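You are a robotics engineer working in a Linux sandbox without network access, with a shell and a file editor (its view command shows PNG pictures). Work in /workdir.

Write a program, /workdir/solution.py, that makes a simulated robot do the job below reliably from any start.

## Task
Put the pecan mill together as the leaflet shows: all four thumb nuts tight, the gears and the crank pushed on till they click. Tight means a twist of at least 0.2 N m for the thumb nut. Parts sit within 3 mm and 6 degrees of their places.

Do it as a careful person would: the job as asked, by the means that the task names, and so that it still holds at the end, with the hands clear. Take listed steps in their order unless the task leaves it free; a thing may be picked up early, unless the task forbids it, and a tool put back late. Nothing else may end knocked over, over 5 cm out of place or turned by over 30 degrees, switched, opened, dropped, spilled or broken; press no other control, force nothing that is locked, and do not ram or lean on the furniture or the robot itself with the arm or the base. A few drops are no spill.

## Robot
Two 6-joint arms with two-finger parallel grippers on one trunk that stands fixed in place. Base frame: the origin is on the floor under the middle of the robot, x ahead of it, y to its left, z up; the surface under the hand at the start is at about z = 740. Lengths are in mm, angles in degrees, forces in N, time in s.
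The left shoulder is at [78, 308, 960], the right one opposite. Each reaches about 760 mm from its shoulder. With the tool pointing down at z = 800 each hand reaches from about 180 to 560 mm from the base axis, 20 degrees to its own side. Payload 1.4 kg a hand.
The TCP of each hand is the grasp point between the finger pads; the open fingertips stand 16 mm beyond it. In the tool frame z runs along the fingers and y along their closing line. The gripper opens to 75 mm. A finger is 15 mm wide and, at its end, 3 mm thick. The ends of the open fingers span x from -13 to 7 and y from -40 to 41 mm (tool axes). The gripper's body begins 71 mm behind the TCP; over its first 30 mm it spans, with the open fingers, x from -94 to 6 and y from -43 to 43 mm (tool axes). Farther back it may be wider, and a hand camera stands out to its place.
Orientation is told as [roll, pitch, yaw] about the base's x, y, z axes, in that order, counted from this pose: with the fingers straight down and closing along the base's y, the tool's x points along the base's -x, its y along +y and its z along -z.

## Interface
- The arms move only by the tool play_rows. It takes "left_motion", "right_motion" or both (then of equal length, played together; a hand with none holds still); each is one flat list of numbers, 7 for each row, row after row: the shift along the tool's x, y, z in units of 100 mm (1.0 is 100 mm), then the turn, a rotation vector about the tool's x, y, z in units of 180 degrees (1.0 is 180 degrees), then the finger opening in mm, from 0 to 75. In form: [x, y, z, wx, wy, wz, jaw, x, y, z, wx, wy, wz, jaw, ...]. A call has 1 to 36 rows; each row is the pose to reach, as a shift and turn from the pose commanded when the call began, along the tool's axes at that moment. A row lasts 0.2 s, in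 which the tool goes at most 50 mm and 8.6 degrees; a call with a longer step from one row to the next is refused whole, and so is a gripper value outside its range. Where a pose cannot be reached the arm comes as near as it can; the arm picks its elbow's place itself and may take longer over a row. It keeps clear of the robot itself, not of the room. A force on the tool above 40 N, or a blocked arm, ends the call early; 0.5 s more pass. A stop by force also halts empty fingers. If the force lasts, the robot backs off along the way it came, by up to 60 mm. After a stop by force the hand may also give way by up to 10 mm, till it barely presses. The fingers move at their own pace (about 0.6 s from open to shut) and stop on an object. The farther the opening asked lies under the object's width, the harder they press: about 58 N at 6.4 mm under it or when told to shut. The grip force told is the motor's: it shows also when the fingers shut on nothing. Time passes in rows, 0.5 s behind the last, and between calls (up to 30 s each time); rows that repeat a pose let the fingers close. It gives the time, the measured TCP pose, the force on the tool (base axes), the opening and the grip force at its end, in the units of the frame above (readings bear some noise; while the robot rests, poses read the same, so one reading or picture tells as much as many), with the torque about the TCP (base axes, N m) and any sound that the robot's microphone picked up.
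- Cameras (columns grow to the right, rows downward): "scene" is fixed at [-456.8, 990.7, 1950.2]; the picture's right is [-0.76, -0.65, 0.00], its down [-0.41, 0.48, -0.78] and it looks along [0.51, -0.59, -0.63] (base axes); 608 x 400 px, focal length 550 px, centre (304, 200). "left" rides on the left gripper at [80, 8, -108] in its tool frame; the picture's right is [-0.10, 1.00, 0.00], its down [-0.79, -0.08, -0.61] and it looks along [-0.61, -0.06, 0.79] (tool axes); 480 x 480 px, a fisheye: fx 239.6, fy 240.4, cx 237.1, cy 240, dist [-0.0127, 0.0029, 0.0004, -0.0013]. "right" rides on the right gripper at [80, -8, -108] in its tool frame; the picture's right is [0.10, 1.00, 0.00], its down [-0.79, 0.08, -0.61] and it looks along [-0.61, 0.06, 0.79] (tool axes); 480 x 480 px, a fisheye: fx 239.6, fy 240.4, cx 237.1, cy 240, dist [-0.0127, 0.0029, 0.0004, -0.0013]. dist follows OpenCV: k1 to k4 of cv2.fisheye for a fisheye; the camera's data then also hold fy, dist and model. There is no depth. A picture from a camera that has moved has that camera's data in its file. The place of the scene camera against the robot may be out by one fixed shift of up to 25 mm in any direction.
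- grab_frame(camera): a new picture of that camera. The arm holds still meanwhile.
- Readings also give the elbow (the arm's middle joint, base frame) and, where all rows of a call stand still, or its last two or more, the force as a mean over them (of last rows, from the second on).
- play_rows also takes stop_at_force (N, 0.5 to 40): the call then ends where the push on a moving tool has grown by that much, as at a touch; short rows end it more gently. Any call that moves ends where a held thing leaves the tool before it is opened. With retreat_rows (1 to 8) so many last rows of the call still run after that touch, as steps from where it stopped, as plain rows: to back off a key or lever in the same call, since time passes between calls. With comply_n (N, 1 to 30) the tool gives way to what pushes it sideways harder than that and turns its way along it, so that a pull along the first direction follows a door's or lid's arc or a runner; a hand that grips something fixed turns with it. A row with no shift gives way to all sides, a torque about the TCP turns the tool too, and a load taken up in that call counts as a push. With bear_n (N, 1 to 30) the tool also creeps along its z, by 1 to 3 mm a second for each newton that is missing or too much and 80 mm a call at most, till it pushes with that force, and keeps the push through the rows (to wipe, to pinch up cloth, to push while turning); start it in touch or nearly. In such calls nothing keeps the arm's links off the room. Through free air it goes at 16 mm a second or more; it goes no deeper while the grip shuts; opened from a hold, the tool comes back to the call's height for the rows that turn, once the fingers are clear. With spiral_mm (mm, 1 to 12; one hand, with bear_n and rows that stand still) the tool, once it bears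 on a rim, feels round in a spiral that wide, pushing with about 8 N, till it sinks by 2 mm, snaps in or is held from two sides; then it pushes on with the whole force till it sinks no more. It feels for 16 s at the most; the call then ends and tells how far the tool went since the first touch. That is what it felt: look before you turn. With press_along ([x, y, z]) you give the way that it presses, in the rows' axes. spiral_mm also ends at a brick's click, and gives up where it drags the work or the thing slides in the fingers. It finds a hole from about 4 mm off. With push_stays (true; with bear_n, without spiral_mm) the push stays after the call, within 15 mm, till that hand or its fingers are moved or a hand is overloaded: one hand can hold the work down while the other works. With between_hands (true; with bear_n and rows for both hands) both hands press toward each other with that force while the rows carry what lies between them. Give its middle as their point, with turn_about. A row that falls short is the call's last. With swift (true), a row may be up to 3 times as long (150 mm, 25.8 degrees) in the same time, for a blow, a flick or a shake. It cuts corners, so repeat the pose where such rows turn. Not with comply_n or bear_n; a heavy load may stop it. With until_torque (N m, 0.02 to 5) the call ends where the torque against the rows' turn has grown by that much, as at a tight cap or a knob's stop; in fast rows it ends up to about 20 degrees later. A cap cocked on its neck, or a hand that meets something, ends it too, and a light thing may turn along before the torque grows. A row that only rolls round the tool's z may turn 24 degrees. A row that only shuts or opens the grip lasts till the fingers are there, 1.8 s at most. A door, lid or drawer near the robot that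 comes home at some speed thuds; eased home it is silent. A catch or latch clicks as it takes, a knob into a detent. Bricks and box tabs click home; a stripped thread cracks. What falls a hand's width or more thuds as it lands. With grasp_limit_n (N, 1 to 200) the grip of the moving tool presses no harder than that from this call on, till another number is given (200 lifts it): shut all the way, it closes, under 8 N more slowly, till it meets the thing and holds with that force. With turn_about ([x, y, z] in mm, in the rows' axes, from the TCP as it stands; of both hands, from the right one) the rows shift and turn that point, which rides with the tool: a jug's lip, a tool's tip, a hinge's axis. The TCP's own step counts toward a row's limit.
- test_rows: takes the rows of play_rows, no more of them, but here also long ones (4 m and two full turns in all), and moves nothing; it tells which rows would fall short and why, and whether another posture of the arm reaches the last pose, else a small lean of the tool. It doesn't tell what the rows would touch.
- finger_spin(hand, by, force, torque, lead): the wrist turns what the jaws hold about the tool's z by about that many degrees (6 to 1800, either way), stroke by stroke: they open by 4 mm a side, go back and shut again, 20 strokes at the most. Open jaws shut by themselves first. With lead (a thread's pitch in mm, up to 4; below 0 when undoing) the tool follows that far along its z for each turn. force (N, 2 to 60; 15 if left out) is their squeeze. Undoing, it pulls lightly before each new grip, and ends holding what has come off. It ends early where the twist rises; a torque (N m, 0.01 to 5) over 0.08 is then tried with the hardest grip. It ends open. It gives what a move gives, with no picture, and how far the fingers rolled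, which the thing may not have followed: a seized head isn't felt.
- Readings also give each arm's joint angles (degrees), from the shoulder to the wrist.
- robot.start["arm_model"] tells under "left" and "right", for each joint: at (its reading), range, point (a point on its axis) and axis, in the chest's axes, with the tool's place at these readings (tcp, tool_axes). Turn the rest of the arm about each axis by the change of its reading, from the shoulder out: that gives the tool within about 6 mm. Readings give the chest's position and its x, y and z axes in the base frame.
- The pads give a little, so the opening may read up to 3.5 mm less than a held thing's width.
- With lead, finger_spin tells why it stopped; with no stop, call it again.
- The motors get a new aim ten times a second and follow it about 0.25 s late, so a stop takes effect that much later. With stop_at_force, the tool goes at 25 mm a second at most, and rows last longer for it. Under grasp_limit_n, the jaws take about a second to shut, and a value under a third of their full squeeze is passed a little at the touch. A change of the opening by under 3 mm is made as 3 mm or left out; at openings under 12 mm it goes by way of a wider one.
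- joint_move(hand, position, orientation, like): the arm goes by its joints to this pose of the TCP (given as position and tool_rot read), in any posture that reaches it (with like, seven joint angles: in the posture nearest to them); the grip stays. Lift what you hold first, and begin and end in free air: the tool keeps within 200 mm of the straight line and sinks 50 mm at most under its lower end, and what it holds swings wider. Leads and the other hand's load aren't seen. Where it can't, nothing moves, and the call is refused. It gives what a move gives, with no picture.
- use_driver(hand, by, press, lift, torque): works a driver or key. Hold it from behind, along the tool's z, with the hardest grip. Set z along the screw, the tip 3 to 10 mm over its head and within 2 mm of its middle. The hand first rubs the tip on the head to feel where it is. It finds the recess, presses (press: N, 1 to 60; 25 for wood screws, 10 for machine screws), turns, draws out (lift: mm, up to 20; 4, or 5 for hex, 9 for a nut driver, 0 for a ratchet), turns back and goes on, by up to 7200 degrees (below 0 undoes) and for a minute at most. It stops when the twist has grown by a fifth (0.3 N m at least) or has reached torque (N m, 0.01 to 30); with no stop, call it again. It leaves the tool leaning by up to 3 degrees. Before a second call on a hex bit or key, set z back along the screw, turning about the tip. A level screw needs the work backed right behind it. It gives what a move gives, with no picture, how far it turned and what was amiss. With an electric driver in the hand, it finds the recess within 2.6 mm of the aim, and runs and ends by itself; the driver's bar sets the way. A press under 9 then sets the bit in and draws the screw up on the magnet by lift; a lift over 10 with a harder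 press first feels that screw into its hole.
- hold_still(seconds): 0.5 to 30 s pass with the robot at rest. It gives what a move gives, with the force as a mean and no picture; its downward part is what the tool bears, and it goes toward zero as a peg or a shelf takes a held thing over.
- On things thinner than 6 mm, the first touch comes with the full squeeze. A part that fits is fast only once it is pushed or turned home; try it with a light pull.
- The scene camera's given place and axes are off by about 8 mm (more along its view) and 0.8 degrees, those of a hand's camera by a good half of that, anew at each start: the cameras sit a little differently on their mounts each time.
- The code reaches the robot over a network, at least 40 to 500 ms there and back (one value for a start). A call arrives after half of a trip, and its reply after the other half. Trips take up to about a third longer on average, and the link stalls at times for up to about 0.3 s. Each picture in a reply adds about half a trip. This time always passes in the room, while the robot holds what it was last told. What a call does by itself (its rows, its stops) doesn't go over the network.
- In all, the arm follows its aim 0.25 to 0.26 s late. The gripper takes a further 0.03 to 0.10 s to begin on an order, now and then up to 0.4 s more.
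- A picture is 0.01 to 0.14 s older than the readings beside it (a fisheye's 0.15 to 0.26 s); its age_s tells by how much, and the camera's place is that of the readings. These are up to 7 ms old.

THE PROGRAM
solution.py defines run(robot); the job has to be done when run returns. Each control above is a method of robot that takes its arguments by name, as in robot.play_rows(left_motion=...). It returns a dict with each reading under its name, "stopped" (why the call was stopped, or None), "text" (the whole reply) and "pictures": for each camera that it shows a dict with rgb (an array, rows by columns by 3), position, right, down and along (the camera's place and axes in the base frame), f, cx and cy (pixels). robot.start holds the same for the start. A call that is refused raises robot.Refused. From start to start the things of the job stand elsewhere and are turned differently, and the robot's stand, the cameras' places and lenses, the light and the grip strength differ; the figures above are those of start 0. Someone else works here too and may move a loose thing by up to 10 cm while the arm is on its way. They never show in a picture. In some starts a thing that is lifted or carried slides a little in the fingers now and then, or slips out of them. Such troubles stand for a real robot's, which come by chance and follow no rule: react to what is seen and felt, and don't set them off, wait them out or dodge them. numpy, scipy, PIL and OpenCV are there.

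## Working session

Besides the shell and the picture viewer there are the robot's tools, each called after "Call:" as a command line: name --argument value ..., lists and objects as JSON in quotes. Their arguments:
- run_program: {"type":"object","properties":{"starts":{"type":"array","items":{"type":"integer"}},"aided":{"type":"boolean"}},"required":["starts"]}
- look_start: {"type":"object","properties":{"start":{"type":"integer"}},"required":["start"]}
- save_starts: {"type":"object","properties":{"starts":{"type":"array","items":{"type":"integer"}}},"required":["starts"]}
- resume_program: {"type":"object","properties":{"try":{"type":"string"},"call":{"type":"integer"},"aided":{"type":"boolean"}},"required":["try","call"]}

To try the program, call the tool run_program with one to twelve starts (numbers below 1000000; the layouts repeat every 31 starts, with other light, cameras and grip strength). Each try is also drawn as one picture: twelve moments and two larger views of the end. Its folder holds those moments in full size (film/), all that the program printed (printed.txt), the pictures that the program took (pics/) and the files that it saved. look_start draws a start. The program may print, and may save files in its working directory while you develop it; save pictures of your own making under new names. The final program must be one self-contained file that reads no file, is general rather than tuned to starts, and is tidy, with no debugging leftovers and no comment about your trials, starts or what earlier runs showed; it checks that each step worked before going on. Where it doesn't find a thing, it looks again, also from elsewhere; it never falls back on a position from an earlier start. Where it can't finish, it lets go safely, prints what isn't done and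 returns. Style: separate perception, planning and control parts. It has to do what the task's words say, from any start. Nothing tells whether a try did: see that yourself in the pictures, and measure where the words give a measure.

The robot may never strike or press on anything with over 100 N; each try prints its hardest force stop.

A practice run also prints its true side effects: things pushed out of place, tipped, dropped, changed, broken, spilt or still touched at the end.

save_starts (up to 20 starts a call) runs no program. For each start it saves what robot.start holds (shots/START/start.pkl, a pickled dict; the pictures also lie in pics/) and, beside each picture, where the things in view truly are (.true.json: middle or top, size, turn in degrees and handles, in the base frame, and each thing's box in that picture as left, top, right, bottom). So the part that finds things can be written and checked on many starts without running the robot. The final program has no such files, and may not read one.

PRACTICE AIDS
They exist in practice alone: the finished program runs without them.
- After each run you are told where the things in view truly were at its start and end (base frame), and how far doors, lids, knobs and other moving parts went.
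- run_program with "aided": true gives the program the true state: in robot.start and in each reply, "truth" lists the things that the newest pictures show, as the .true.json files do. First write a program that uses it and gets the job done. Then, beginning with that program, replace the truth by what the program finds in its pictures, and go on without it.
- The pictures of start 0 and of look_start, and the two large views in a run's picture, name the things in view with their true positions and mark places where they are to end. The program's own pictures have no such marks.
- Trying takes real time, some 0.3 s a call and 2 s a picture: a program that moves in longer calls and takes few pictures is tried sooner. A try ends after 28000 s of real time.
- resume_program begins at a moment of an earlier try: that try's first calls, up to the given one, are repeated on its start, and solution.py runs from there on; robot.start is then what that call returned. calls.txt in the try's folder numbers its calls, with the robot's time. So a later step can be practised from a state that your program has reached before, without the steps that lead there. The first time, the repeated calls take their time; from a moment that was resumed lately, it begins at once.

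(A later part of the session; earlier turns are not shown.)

View /workdir/v/last.jpg

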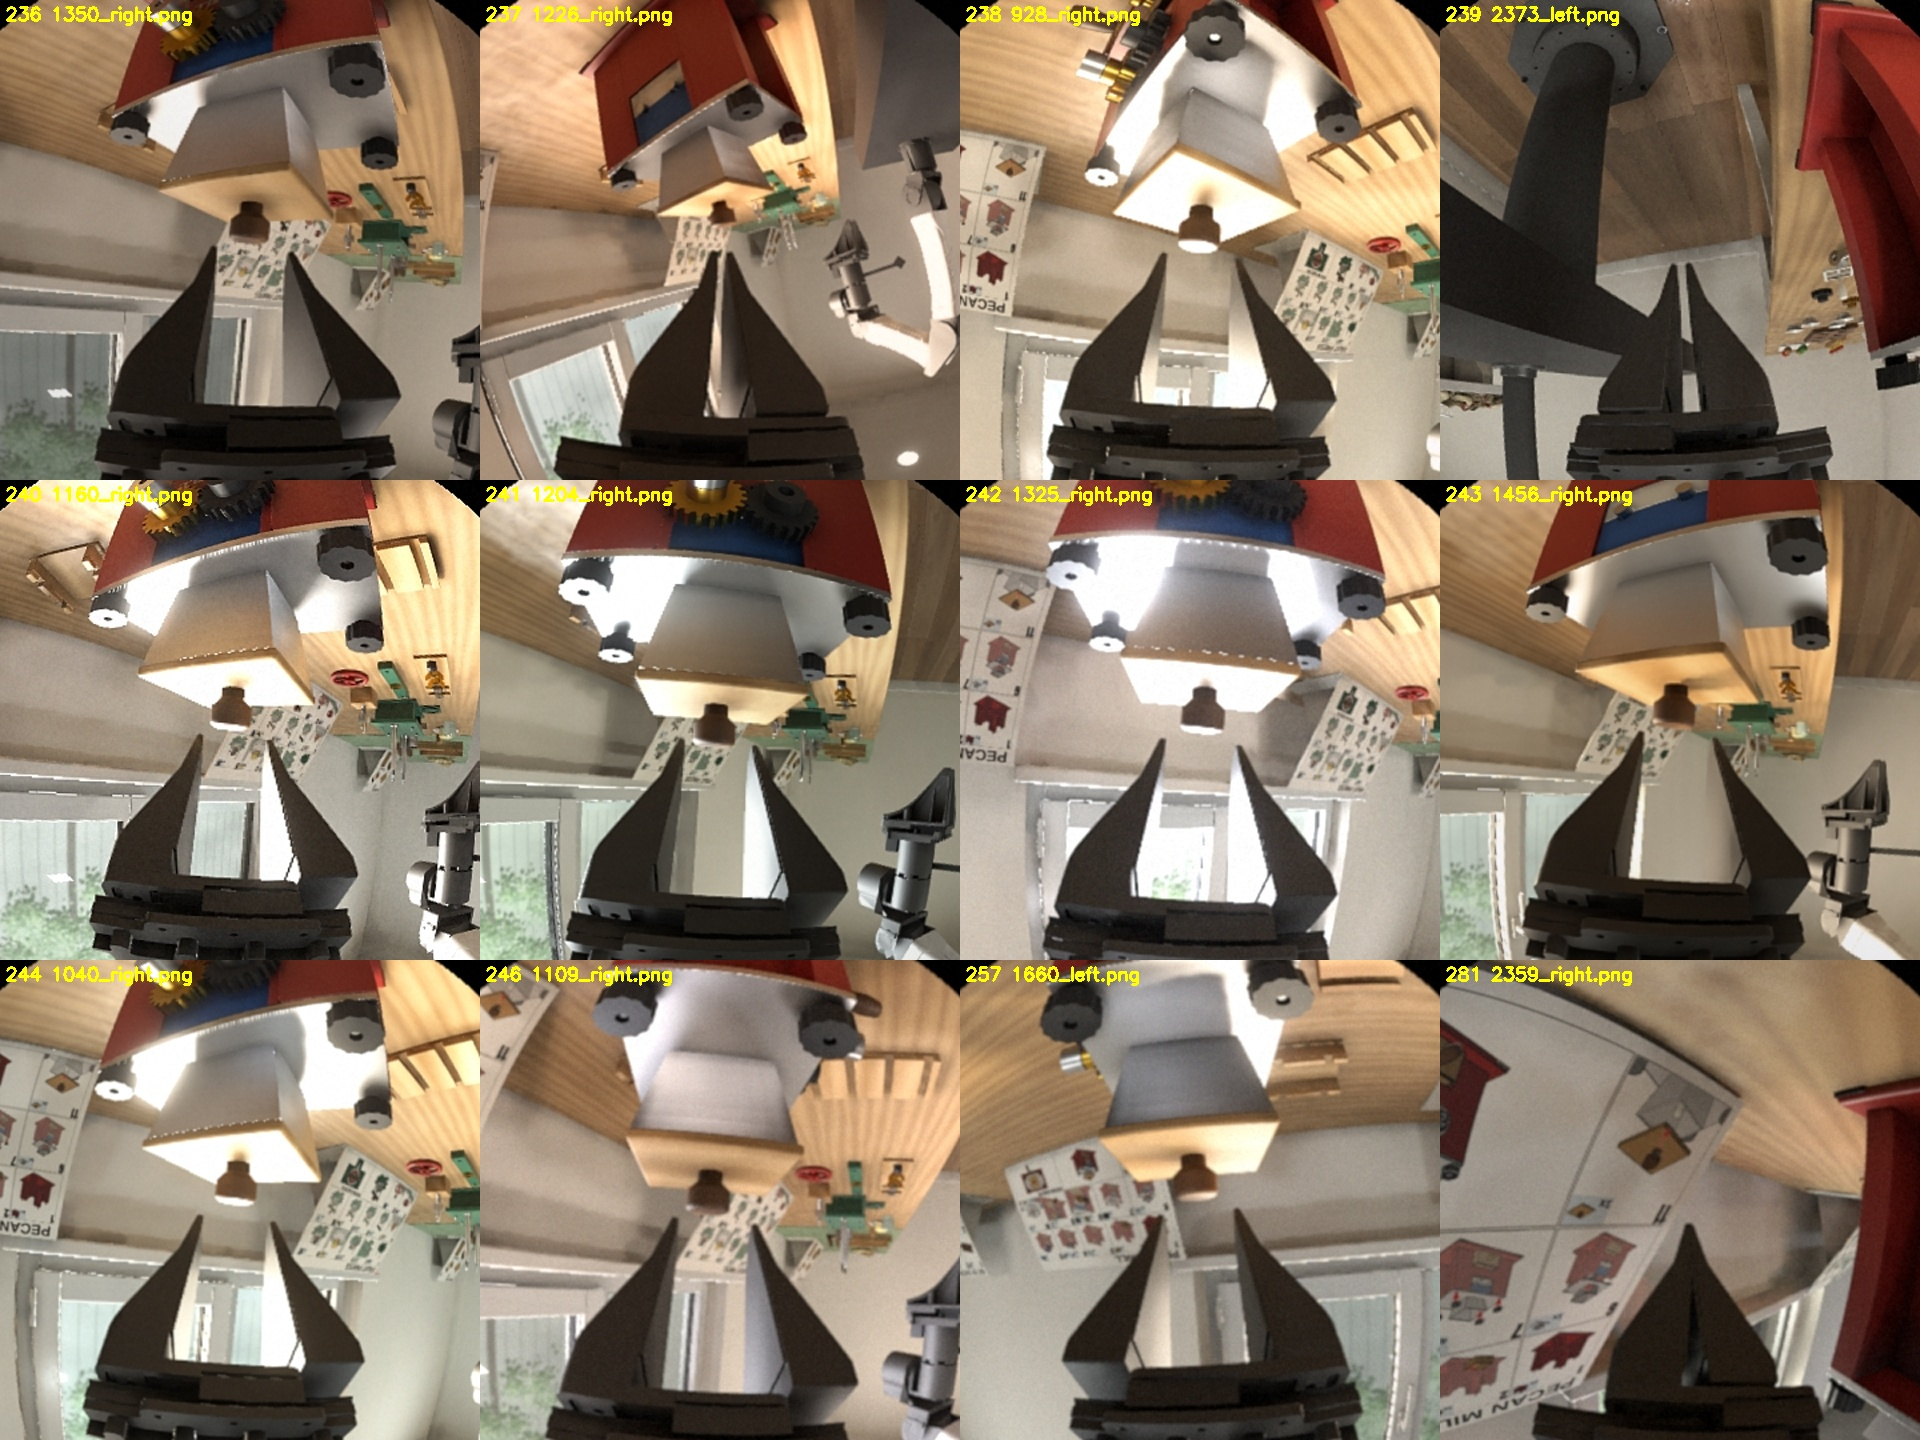

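View /workdir/v/t1.jpg

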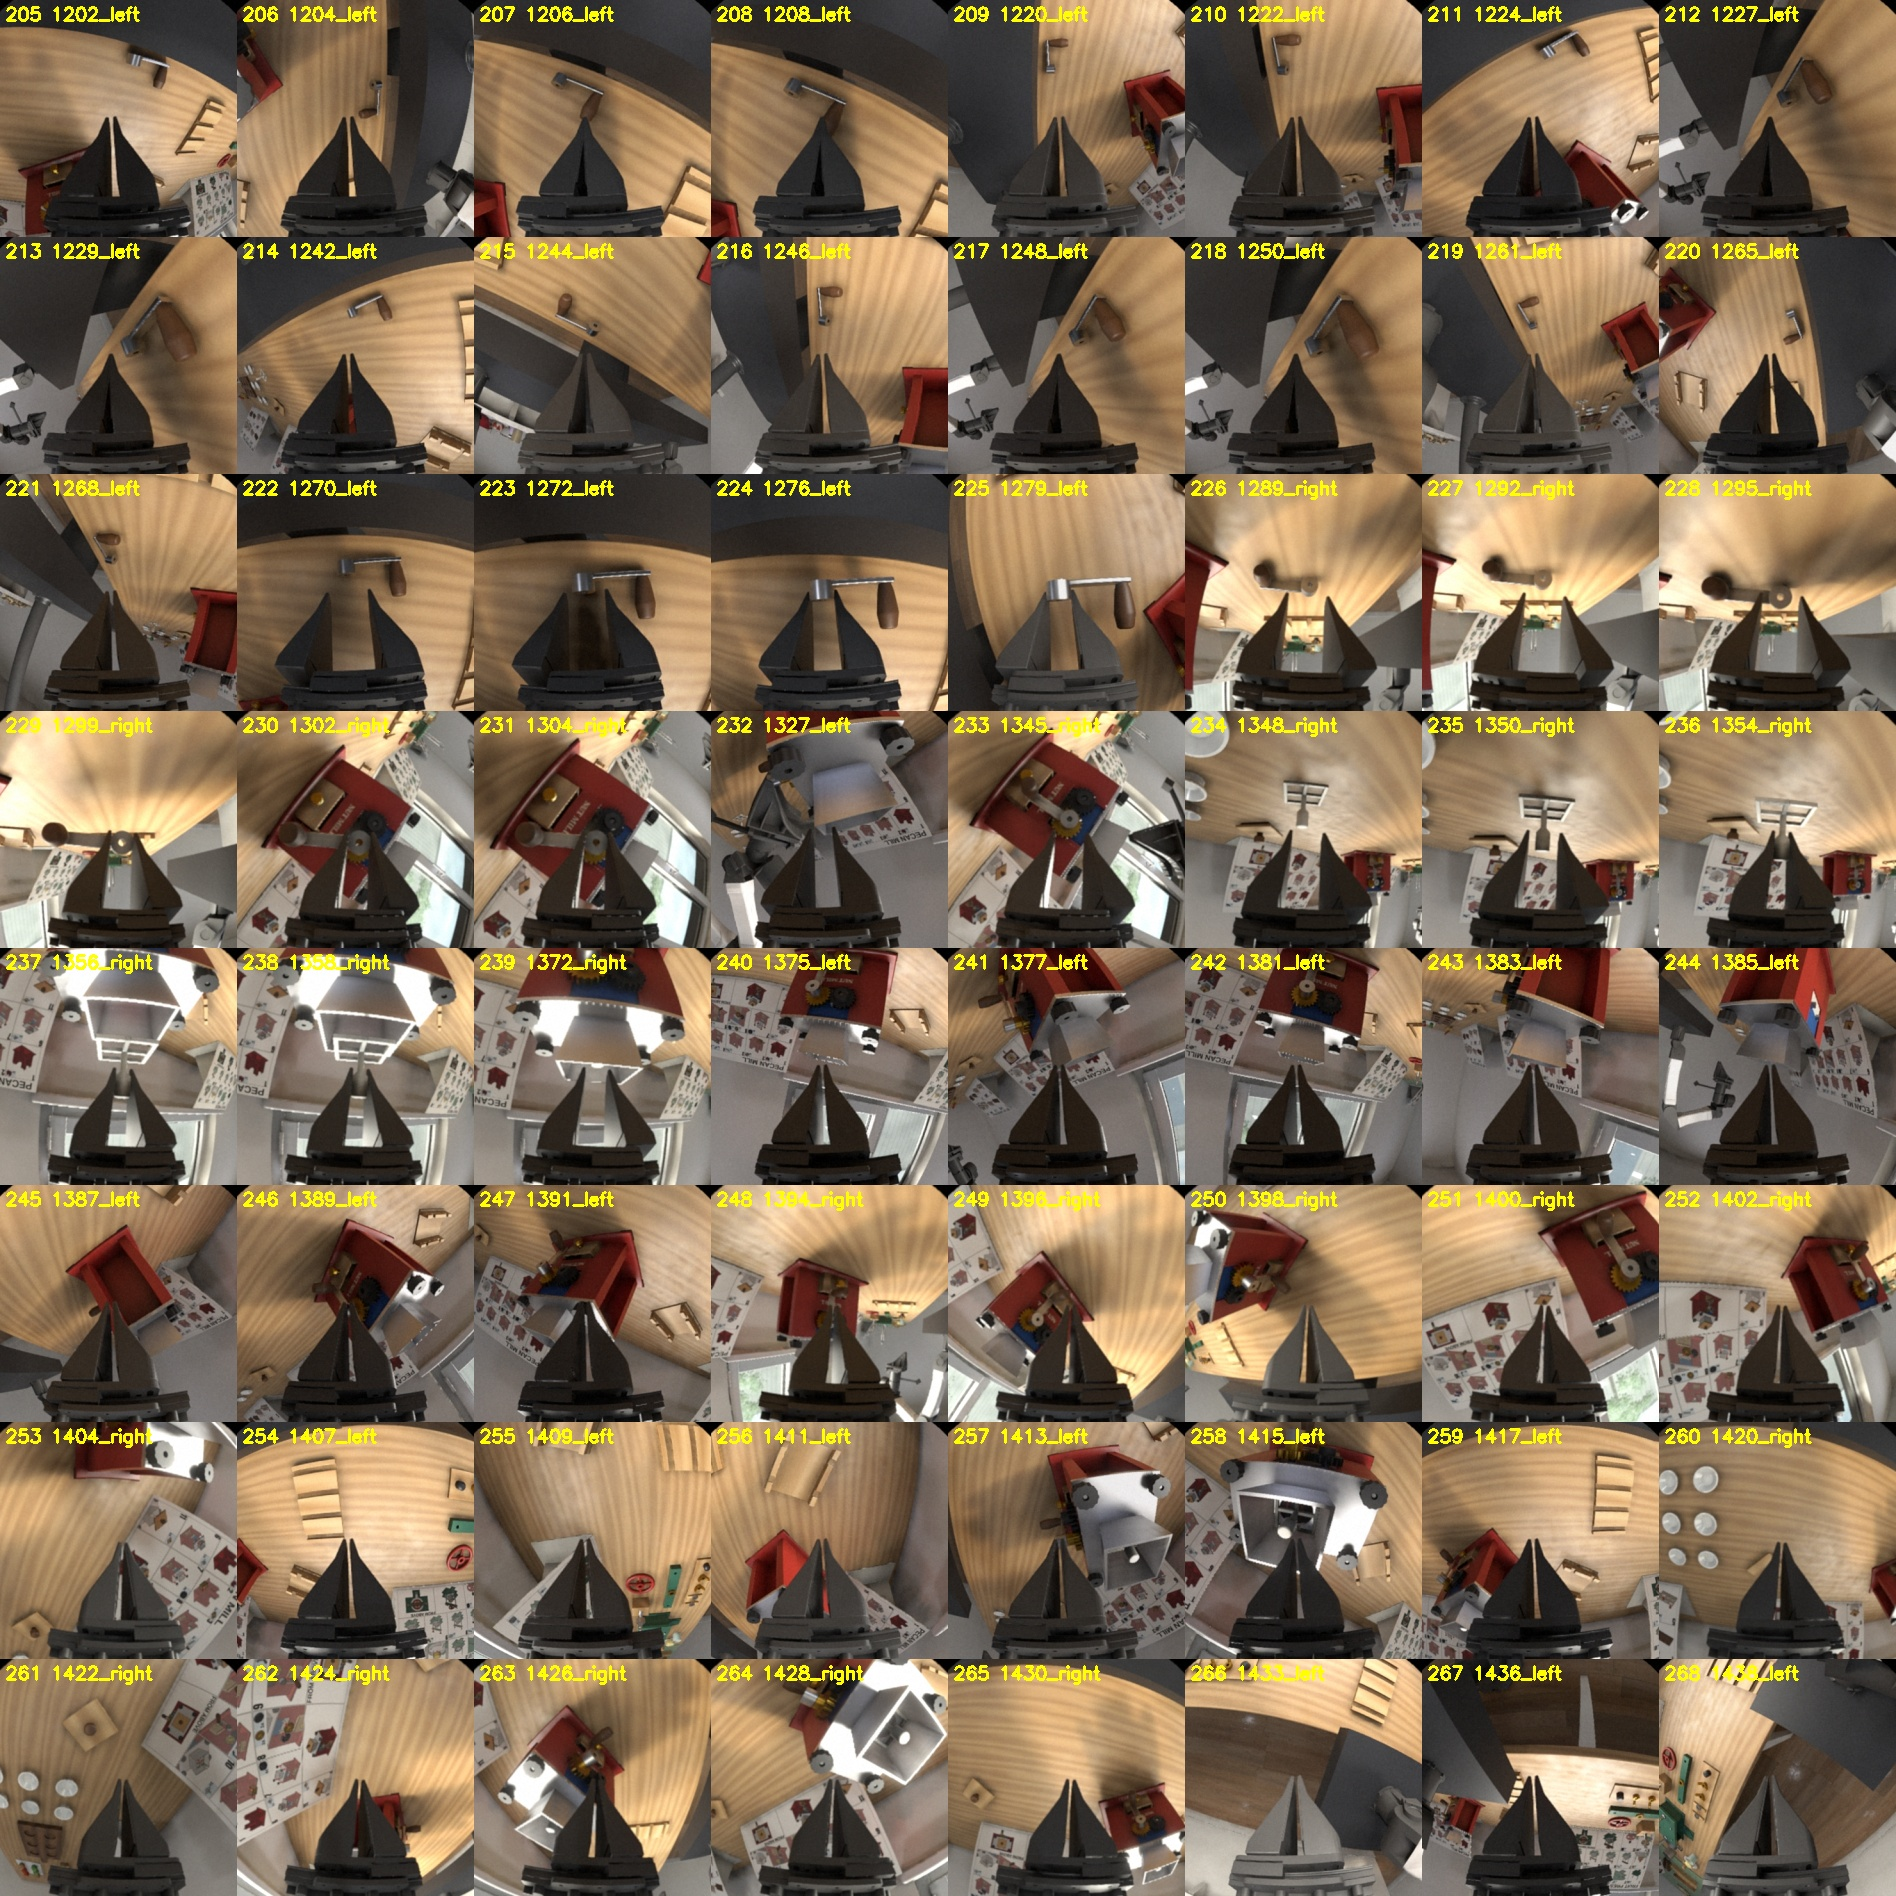

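View /workdir/v/t.jpg

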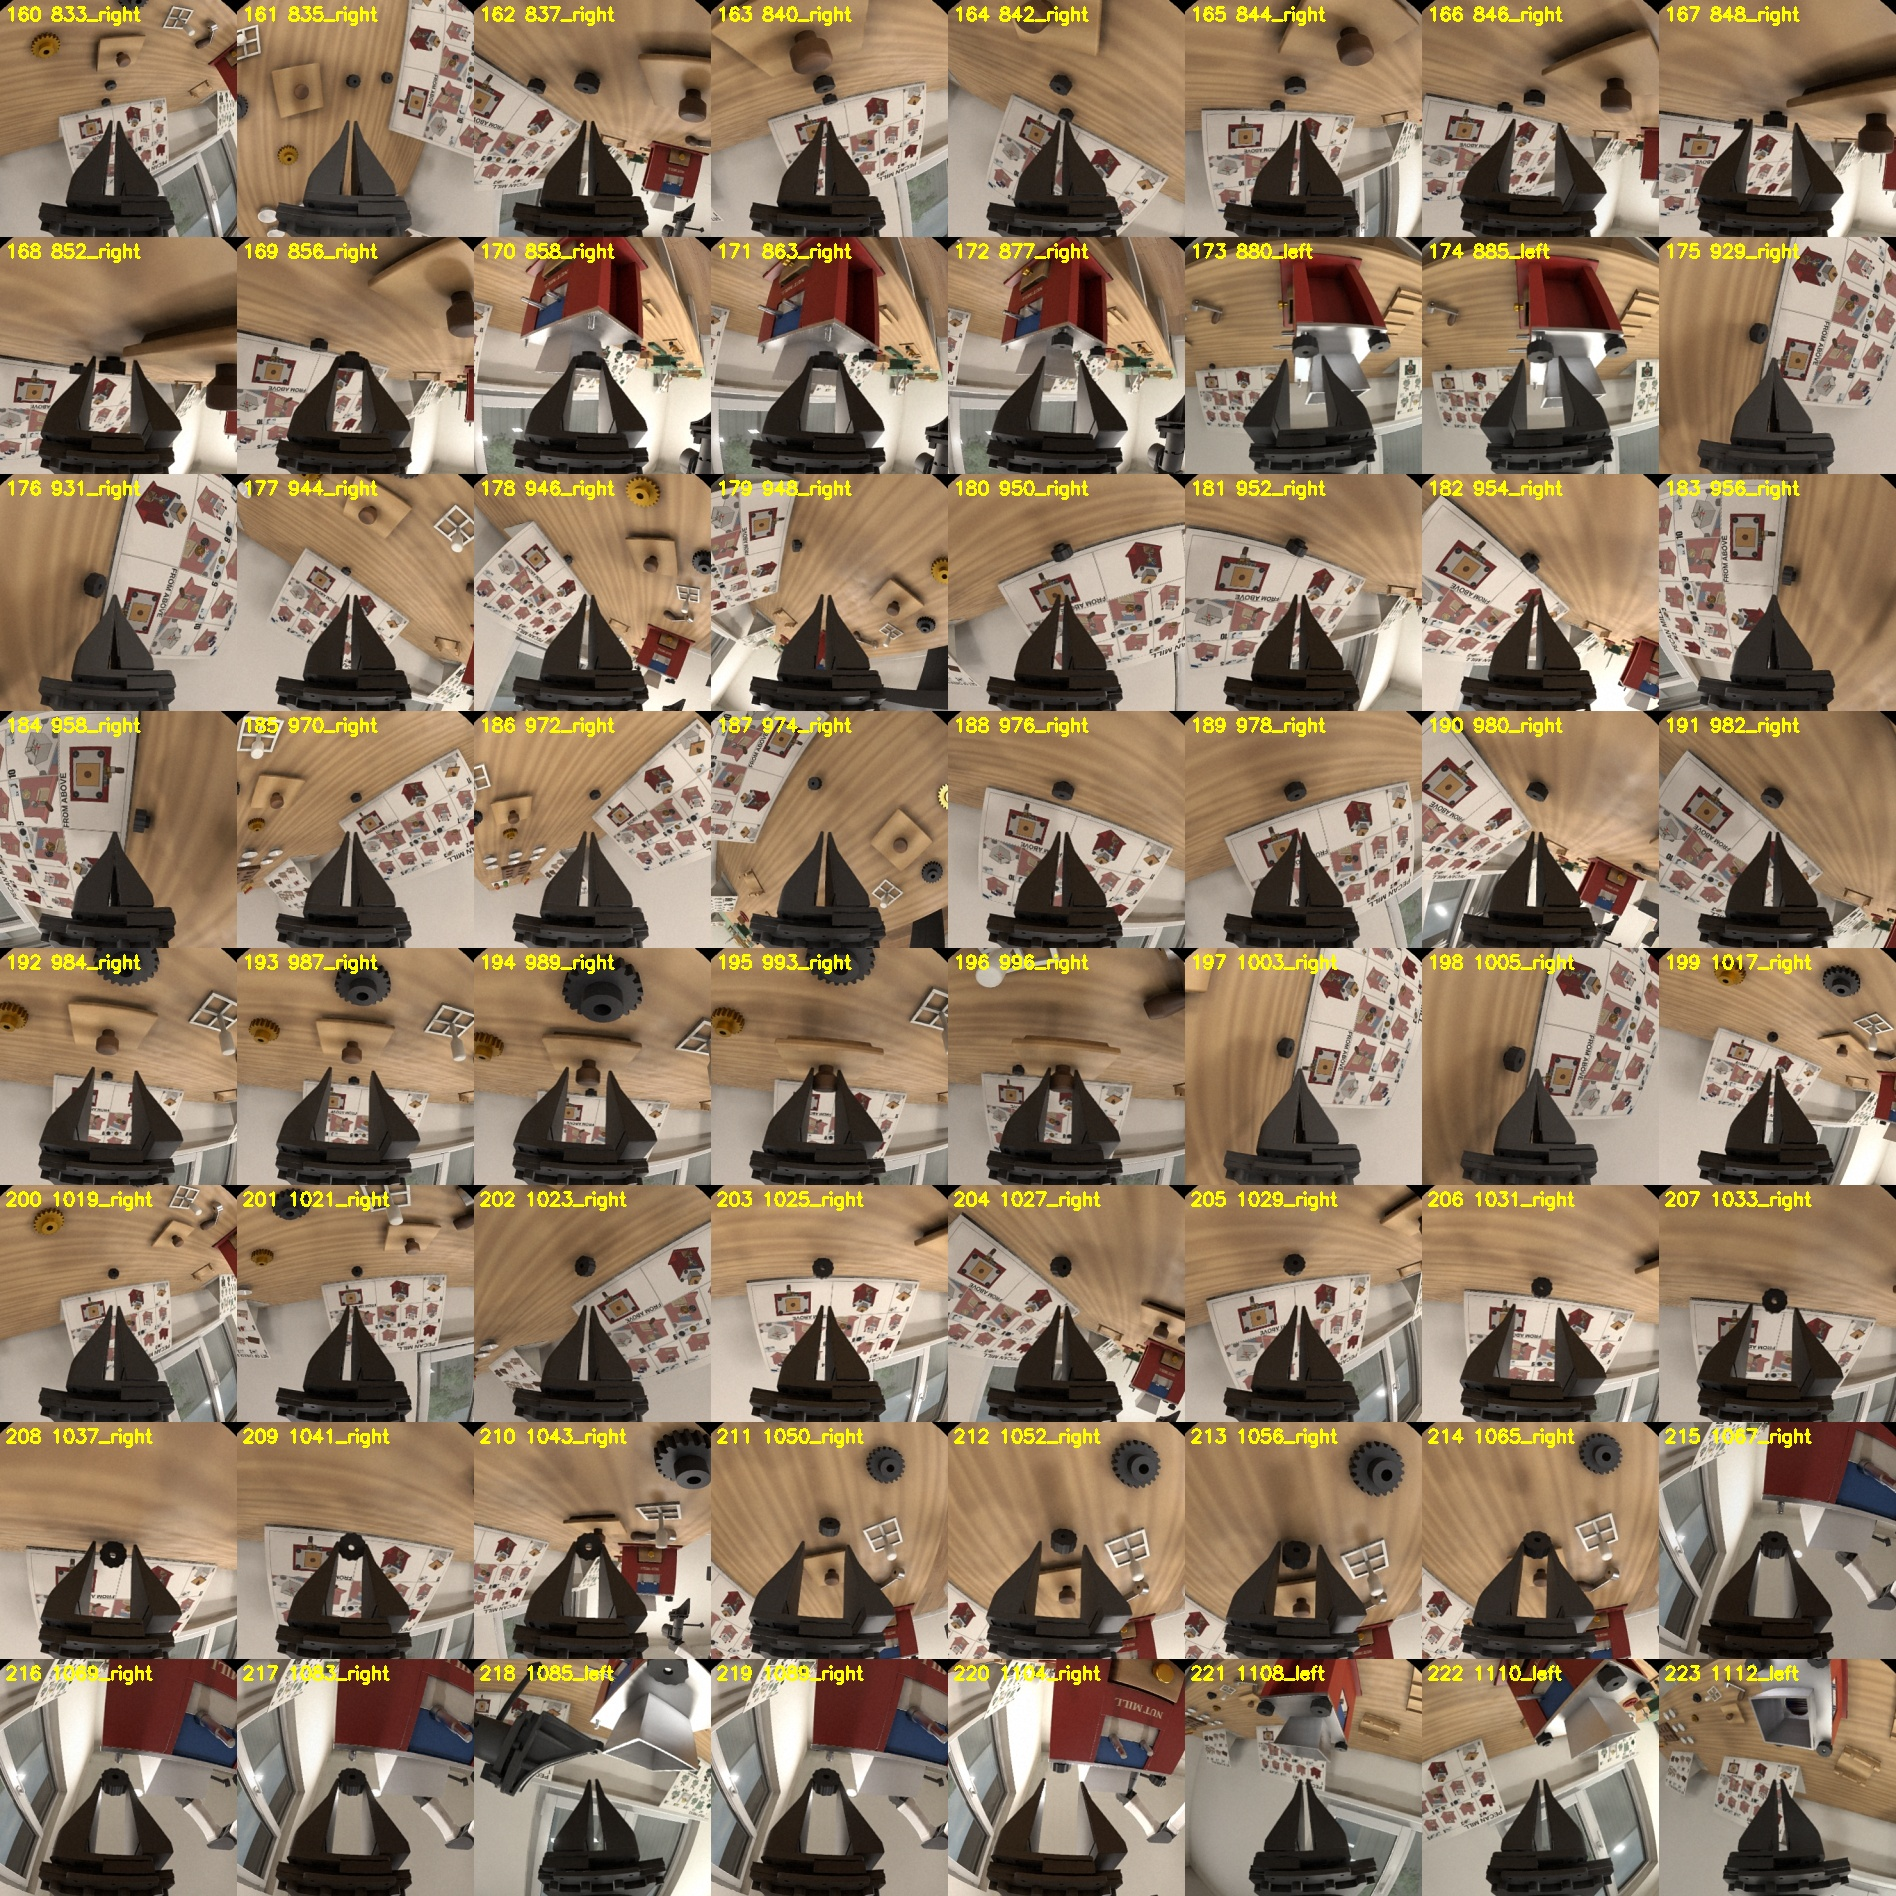

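```bash
cd /workdir; sed -n '/^def look_at_seat/,/^def slide_box_home/p' src/66_fitting.py; sed -n '/^def sight_seated/,/^$/p' src/44_sights.py; sed -n '/^def screw_down/,$p' src/66_fitting.py; python3 dev/tailpics.py 054_start239 219 12 4; cp v/t.jpg v/t1.jpg; python3 dev/tailpics.py 054_start281 237 8 4
```

```text
def look_at_seat(shop, view, seat, wanted):
    """The mill's place in a picture, and the step from a wanted place to a part that has been put in, if that shows."""
    bench = shop.bench
    mill = shop.look_at_mill(shop.hand(view.arm), view)
    seen, match = sight_part(view, seat.kind, mill @ bench.seated[seat], bench.things(seat), spread(2, 3, 3, 2, 2, 2))
    log("  confirm", seat.kind.name, round(match, 2), pose_step(inv(mill @ wanted) @ seen), true_seat(shop, seat, wanted))  #D
    return mill, pose_step(inv(mill @ wanted) @ seen) if match > {NUT: 0.72, LID: 0.98}.get(seat.kind, 0.6) else None


def shows_seated(shop, seat, hand=None):
    """Whether a part that has been let go shows in its seat: from where a hand is, or else from elsewhere."""
    bench, left = shop.bench, shop.bench.seated[seat]
    limits = {NUT: (4, 4, 4, 5, 5), LID: (3, 3, 3, 3, 3)}.get(seat.kind, (5, 5, 9, 90, 90))

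    def sits(view):
        for stop in [seat.place, left] if seat.kind is CRANK else [left]:  # a crank swings down
            bench.seated[seat] = stop
            with suppress(MillAstray):
                offset = look_at_seat(shop, view, seat, stop)[1]
                if offset is not None and (seat is BOX_START or np.all(abs(offset[:5]) < limits)):
                    return True
        return False

    return bool(hand and sits(hand.look())) or any(map(sits, shop.gaze_near((bench.mill @ left)[:3, 3], 5)))


def lies_askew(shop, seat):
    """Whether a part shows on the mill near its seat. If so, it is noted as a loose part."""
    bench = shop.bench
    for view in shop.gaze_near((bench.mill @ seat.place)[:3, 3], 5, CLOSE):
        mill = shop.look_at_mill(shop.hand(view.arm), view)
        seen, match = max((sight_part(view, seat.kind, mill @ seat.place @ turned, bench.things(), spread(10, 10, 4, 6, 6, 8))
                           for turned in SPINS[:6]), key=lambda sight: sight[1])
        log("  askew", round(match, 2), pose_step(inv(mill @ seat.place) @ seen), true_seat(shop, seat, seat.place))  #D
        if match > 1.05:
            bench.add(seat.kind, bench.mill @ inv(mill) @ seen)
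            return True
    return False


def confirm(shop, seat, hand=None):
    """Makes sure that a part which has been felt to go into its seat has stayed there."""
    if not shows_seated(shop, seat, hand):
        stop = shop.bench.seated.pop(seat)
        if seat is LID_SEAT and lies_askew(shop, seat):
            raise Trouble("the lid lies askew on the hopper")
        shop.search([(shop.bench.mill @ stop)[:3, 3]])
        if seat.kind not in shop.lacking():
            raise Trouble(f"the {seat.kind.name} has not stayed in its place")
        print(f"The {seat.kind.name} has been felt to go in; no picture shows it there, and none elsewhere.")
        log("UNSEEN", seat.kind.name)  #D
        shop.bench.seated[seat] = stop


def put_in(shop, seat):
    """Fetches a part, brings it into its seat and lets it go there."""
    if seat in shop.bench.seated:
        return confirm(shop, seat)
    hand, stop = fetch(shop, seat)
    shop.link.heard = ""
    insertion = insert(shop, hand, seat, stop)
    if seat in PRESS_SEATS:
        press_home(shop, insertion)
        stop = shift(*-3 * seat.out) @ stop
    dev_askew(shop, hand, seat)  #D
    shop.bench.seated[seat], shop.bench.turned[seat] = stop, 0.0
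    let_go(hand)
    hand.withdraw()
    confirm(shop, seat, hand)


def box_shows_home(shop, views):
    offsets = [look_at_seat(shop, view, BOX_START, BOX_SEAT.place)[1] for view in views]
    return abs(np.median([offset[1] for offset in offsets if offset is not None] or [np.inf])) < 2


def slide_box_home(shop):
def screw_down(shop, seat):
    """Runs a nut down its stud and tightens it."""
    bench = shop.bench
    if seat not in bench.seated:
        put_in(shop, seat)
    sweep = plan_sweep(shop.arms, seat, bench.mill, bench.obstacles(seat))
    if not sweep.arm:
        raise OutOfReach("no hand can turn the thumb nut")
    hand, entry = shop.call(sweep.arm), sweep.tools[sweep.entry]
    log("screw", hand.name, len(sweep.tools), "tilt", round(np.degrees(np.arccos(-entry[2, 2]))))  #D
    DEV.shop, DEV.seat = shop, seat  #D
    shop.go(hand, bench.mill @ shift(z=SWEEP_HOVER) @ entry, SWEEP_JAW)
    mill = shop.look_at_mill(hand, hand.look())
    hand.arrive(mill @ shift(z=NUT_RISE + 13) @ entry, -8 * Z)
    mill = shop.look_at_mill(hand, hand.look())
    hand.glide(mill @ shift(z=NUT_RISE) @ entry, pace=2.5)
    strokes = Strokes(hand, seat, mill, sweep, bench.turned.get(seat, 0.0))
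    try:
        strokes.run_down()
        tight = strokes.turned > 5 and strokes.tighten()
    finally:
        bench.turned[seat] = min(strokes.turned, 5.5)
        hand.relax()
        hand.grip(SWEEP_JAW)
        hand.glide(*(mill @ sweep.tools[np.linspace(strokes.at, sweep.entry, 6).round().astype(int)]),
                   mill @ shift(z=SWEEP_HOVER) @ entry, pace=8)
    bench.seated[seat] = shift(z=strokes.height) @ seat.place
    if not tight and not shows_seated(shop, seat, hand):
        raise PartAstray(Part(NUT, bench.mill @ bench.seated.pop(seat)))
    if not tight:
        raise Trouble("the thumb nut does not come tight")
785
659
```

View /workdir/v/t1.jpg

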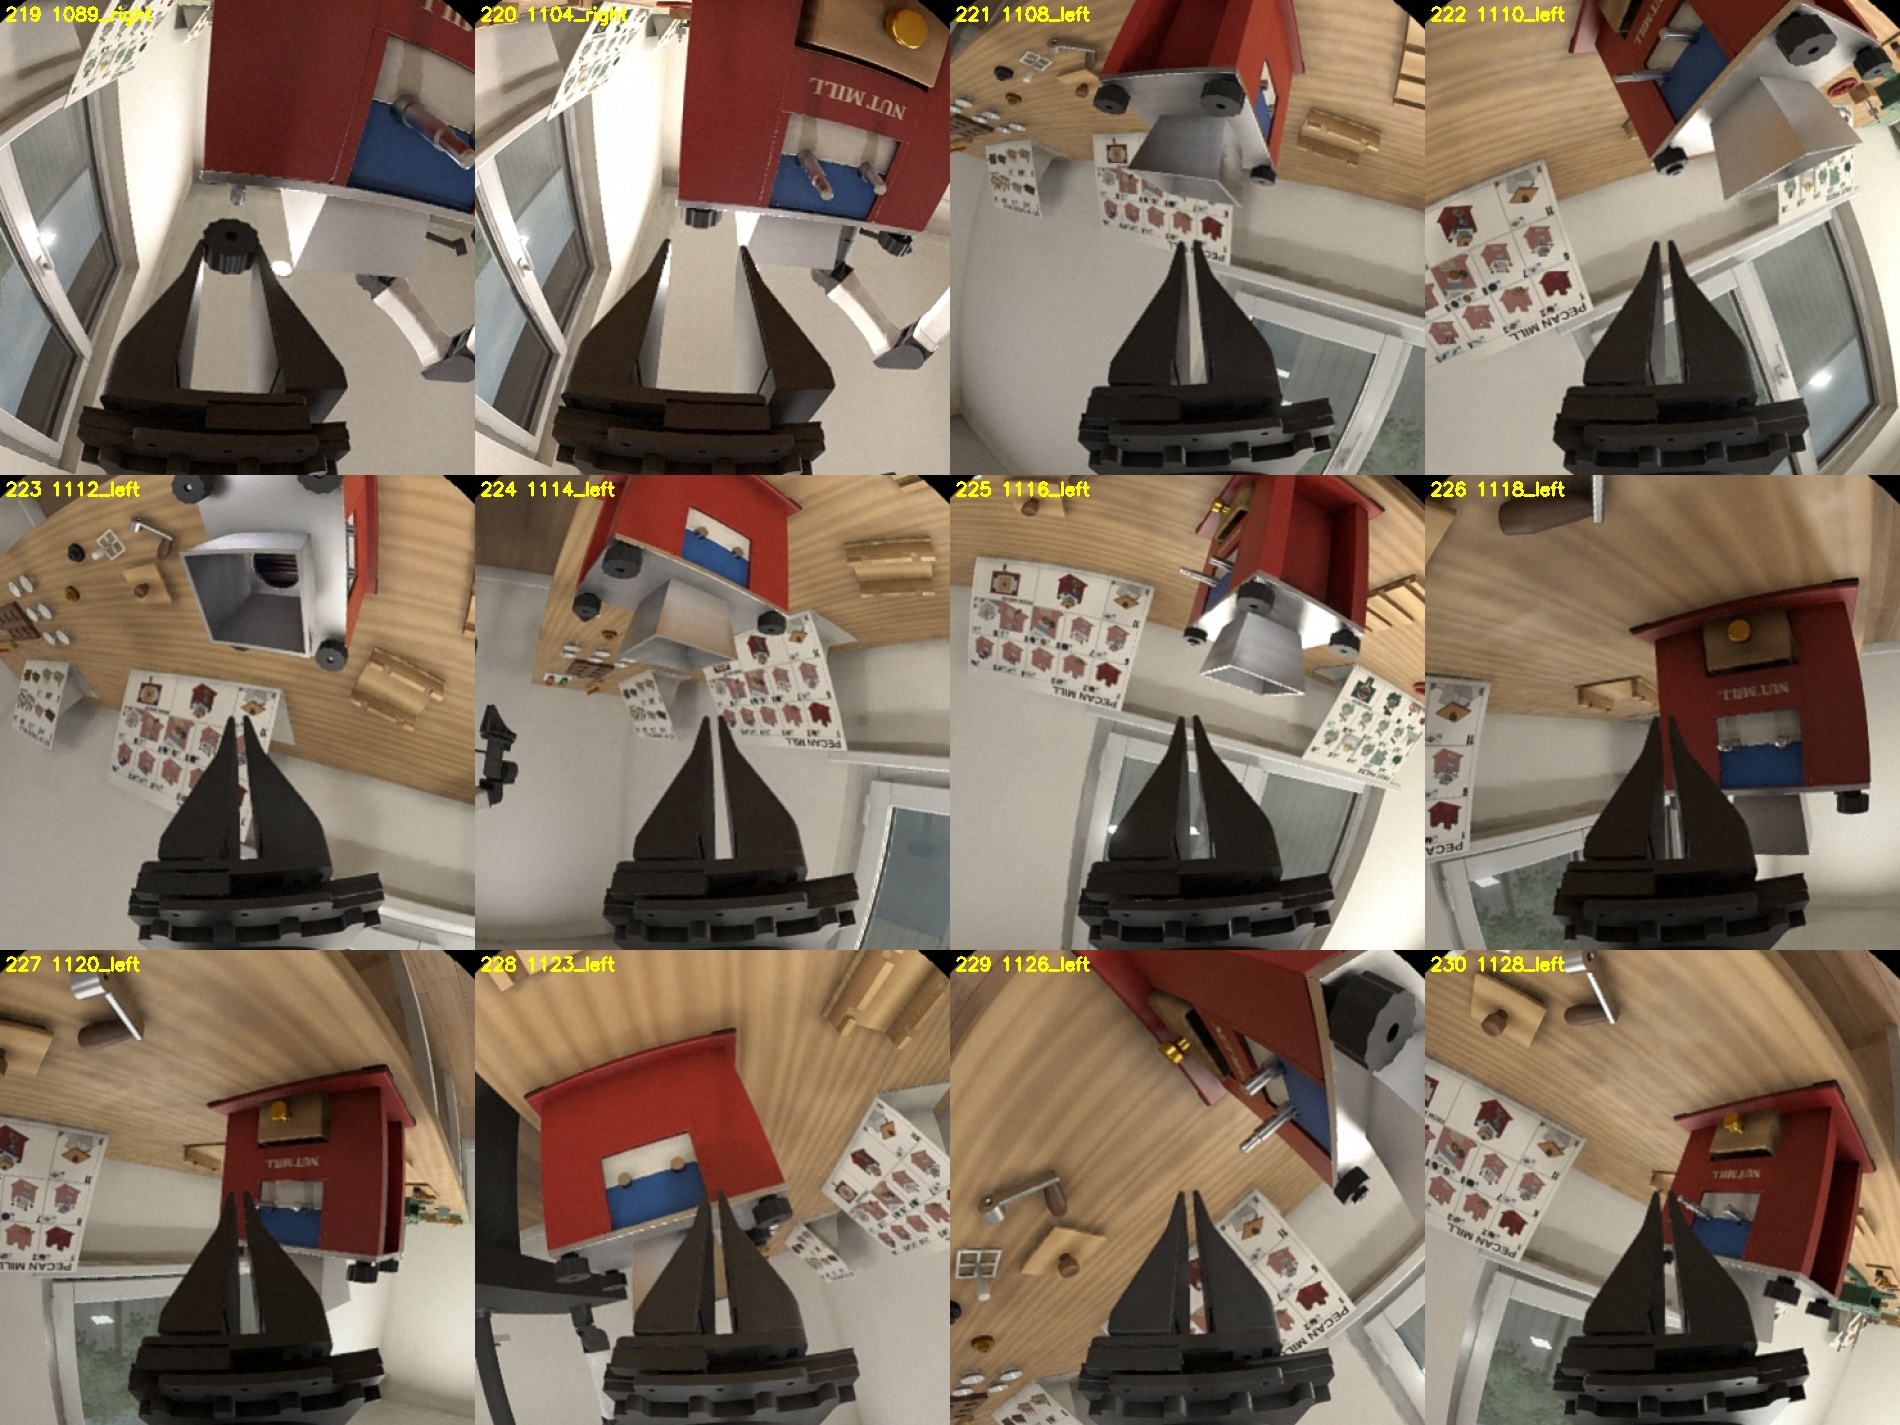

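View /workdir/v/t.jpg

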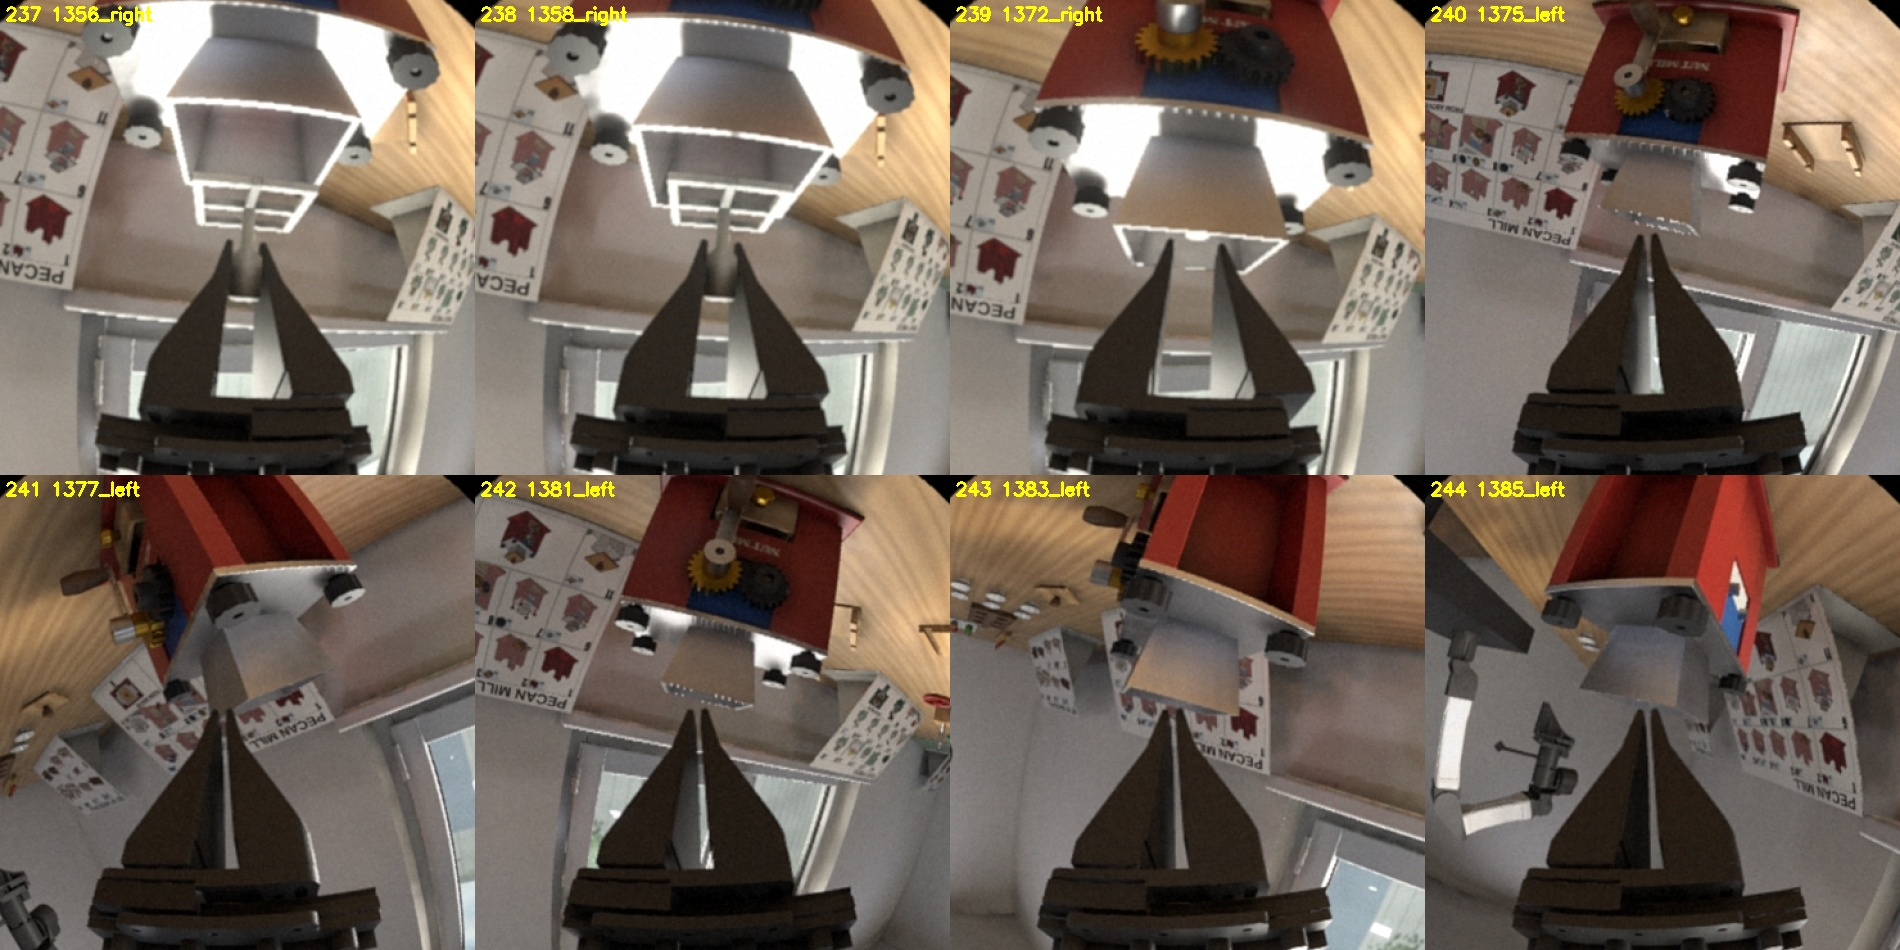

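Call:
save_starts --starts '[281]'

```text
shots/281: start.pkl, pics/000_scene.true.json, pics/000_right.true.json, pics/000_left.true.json
```

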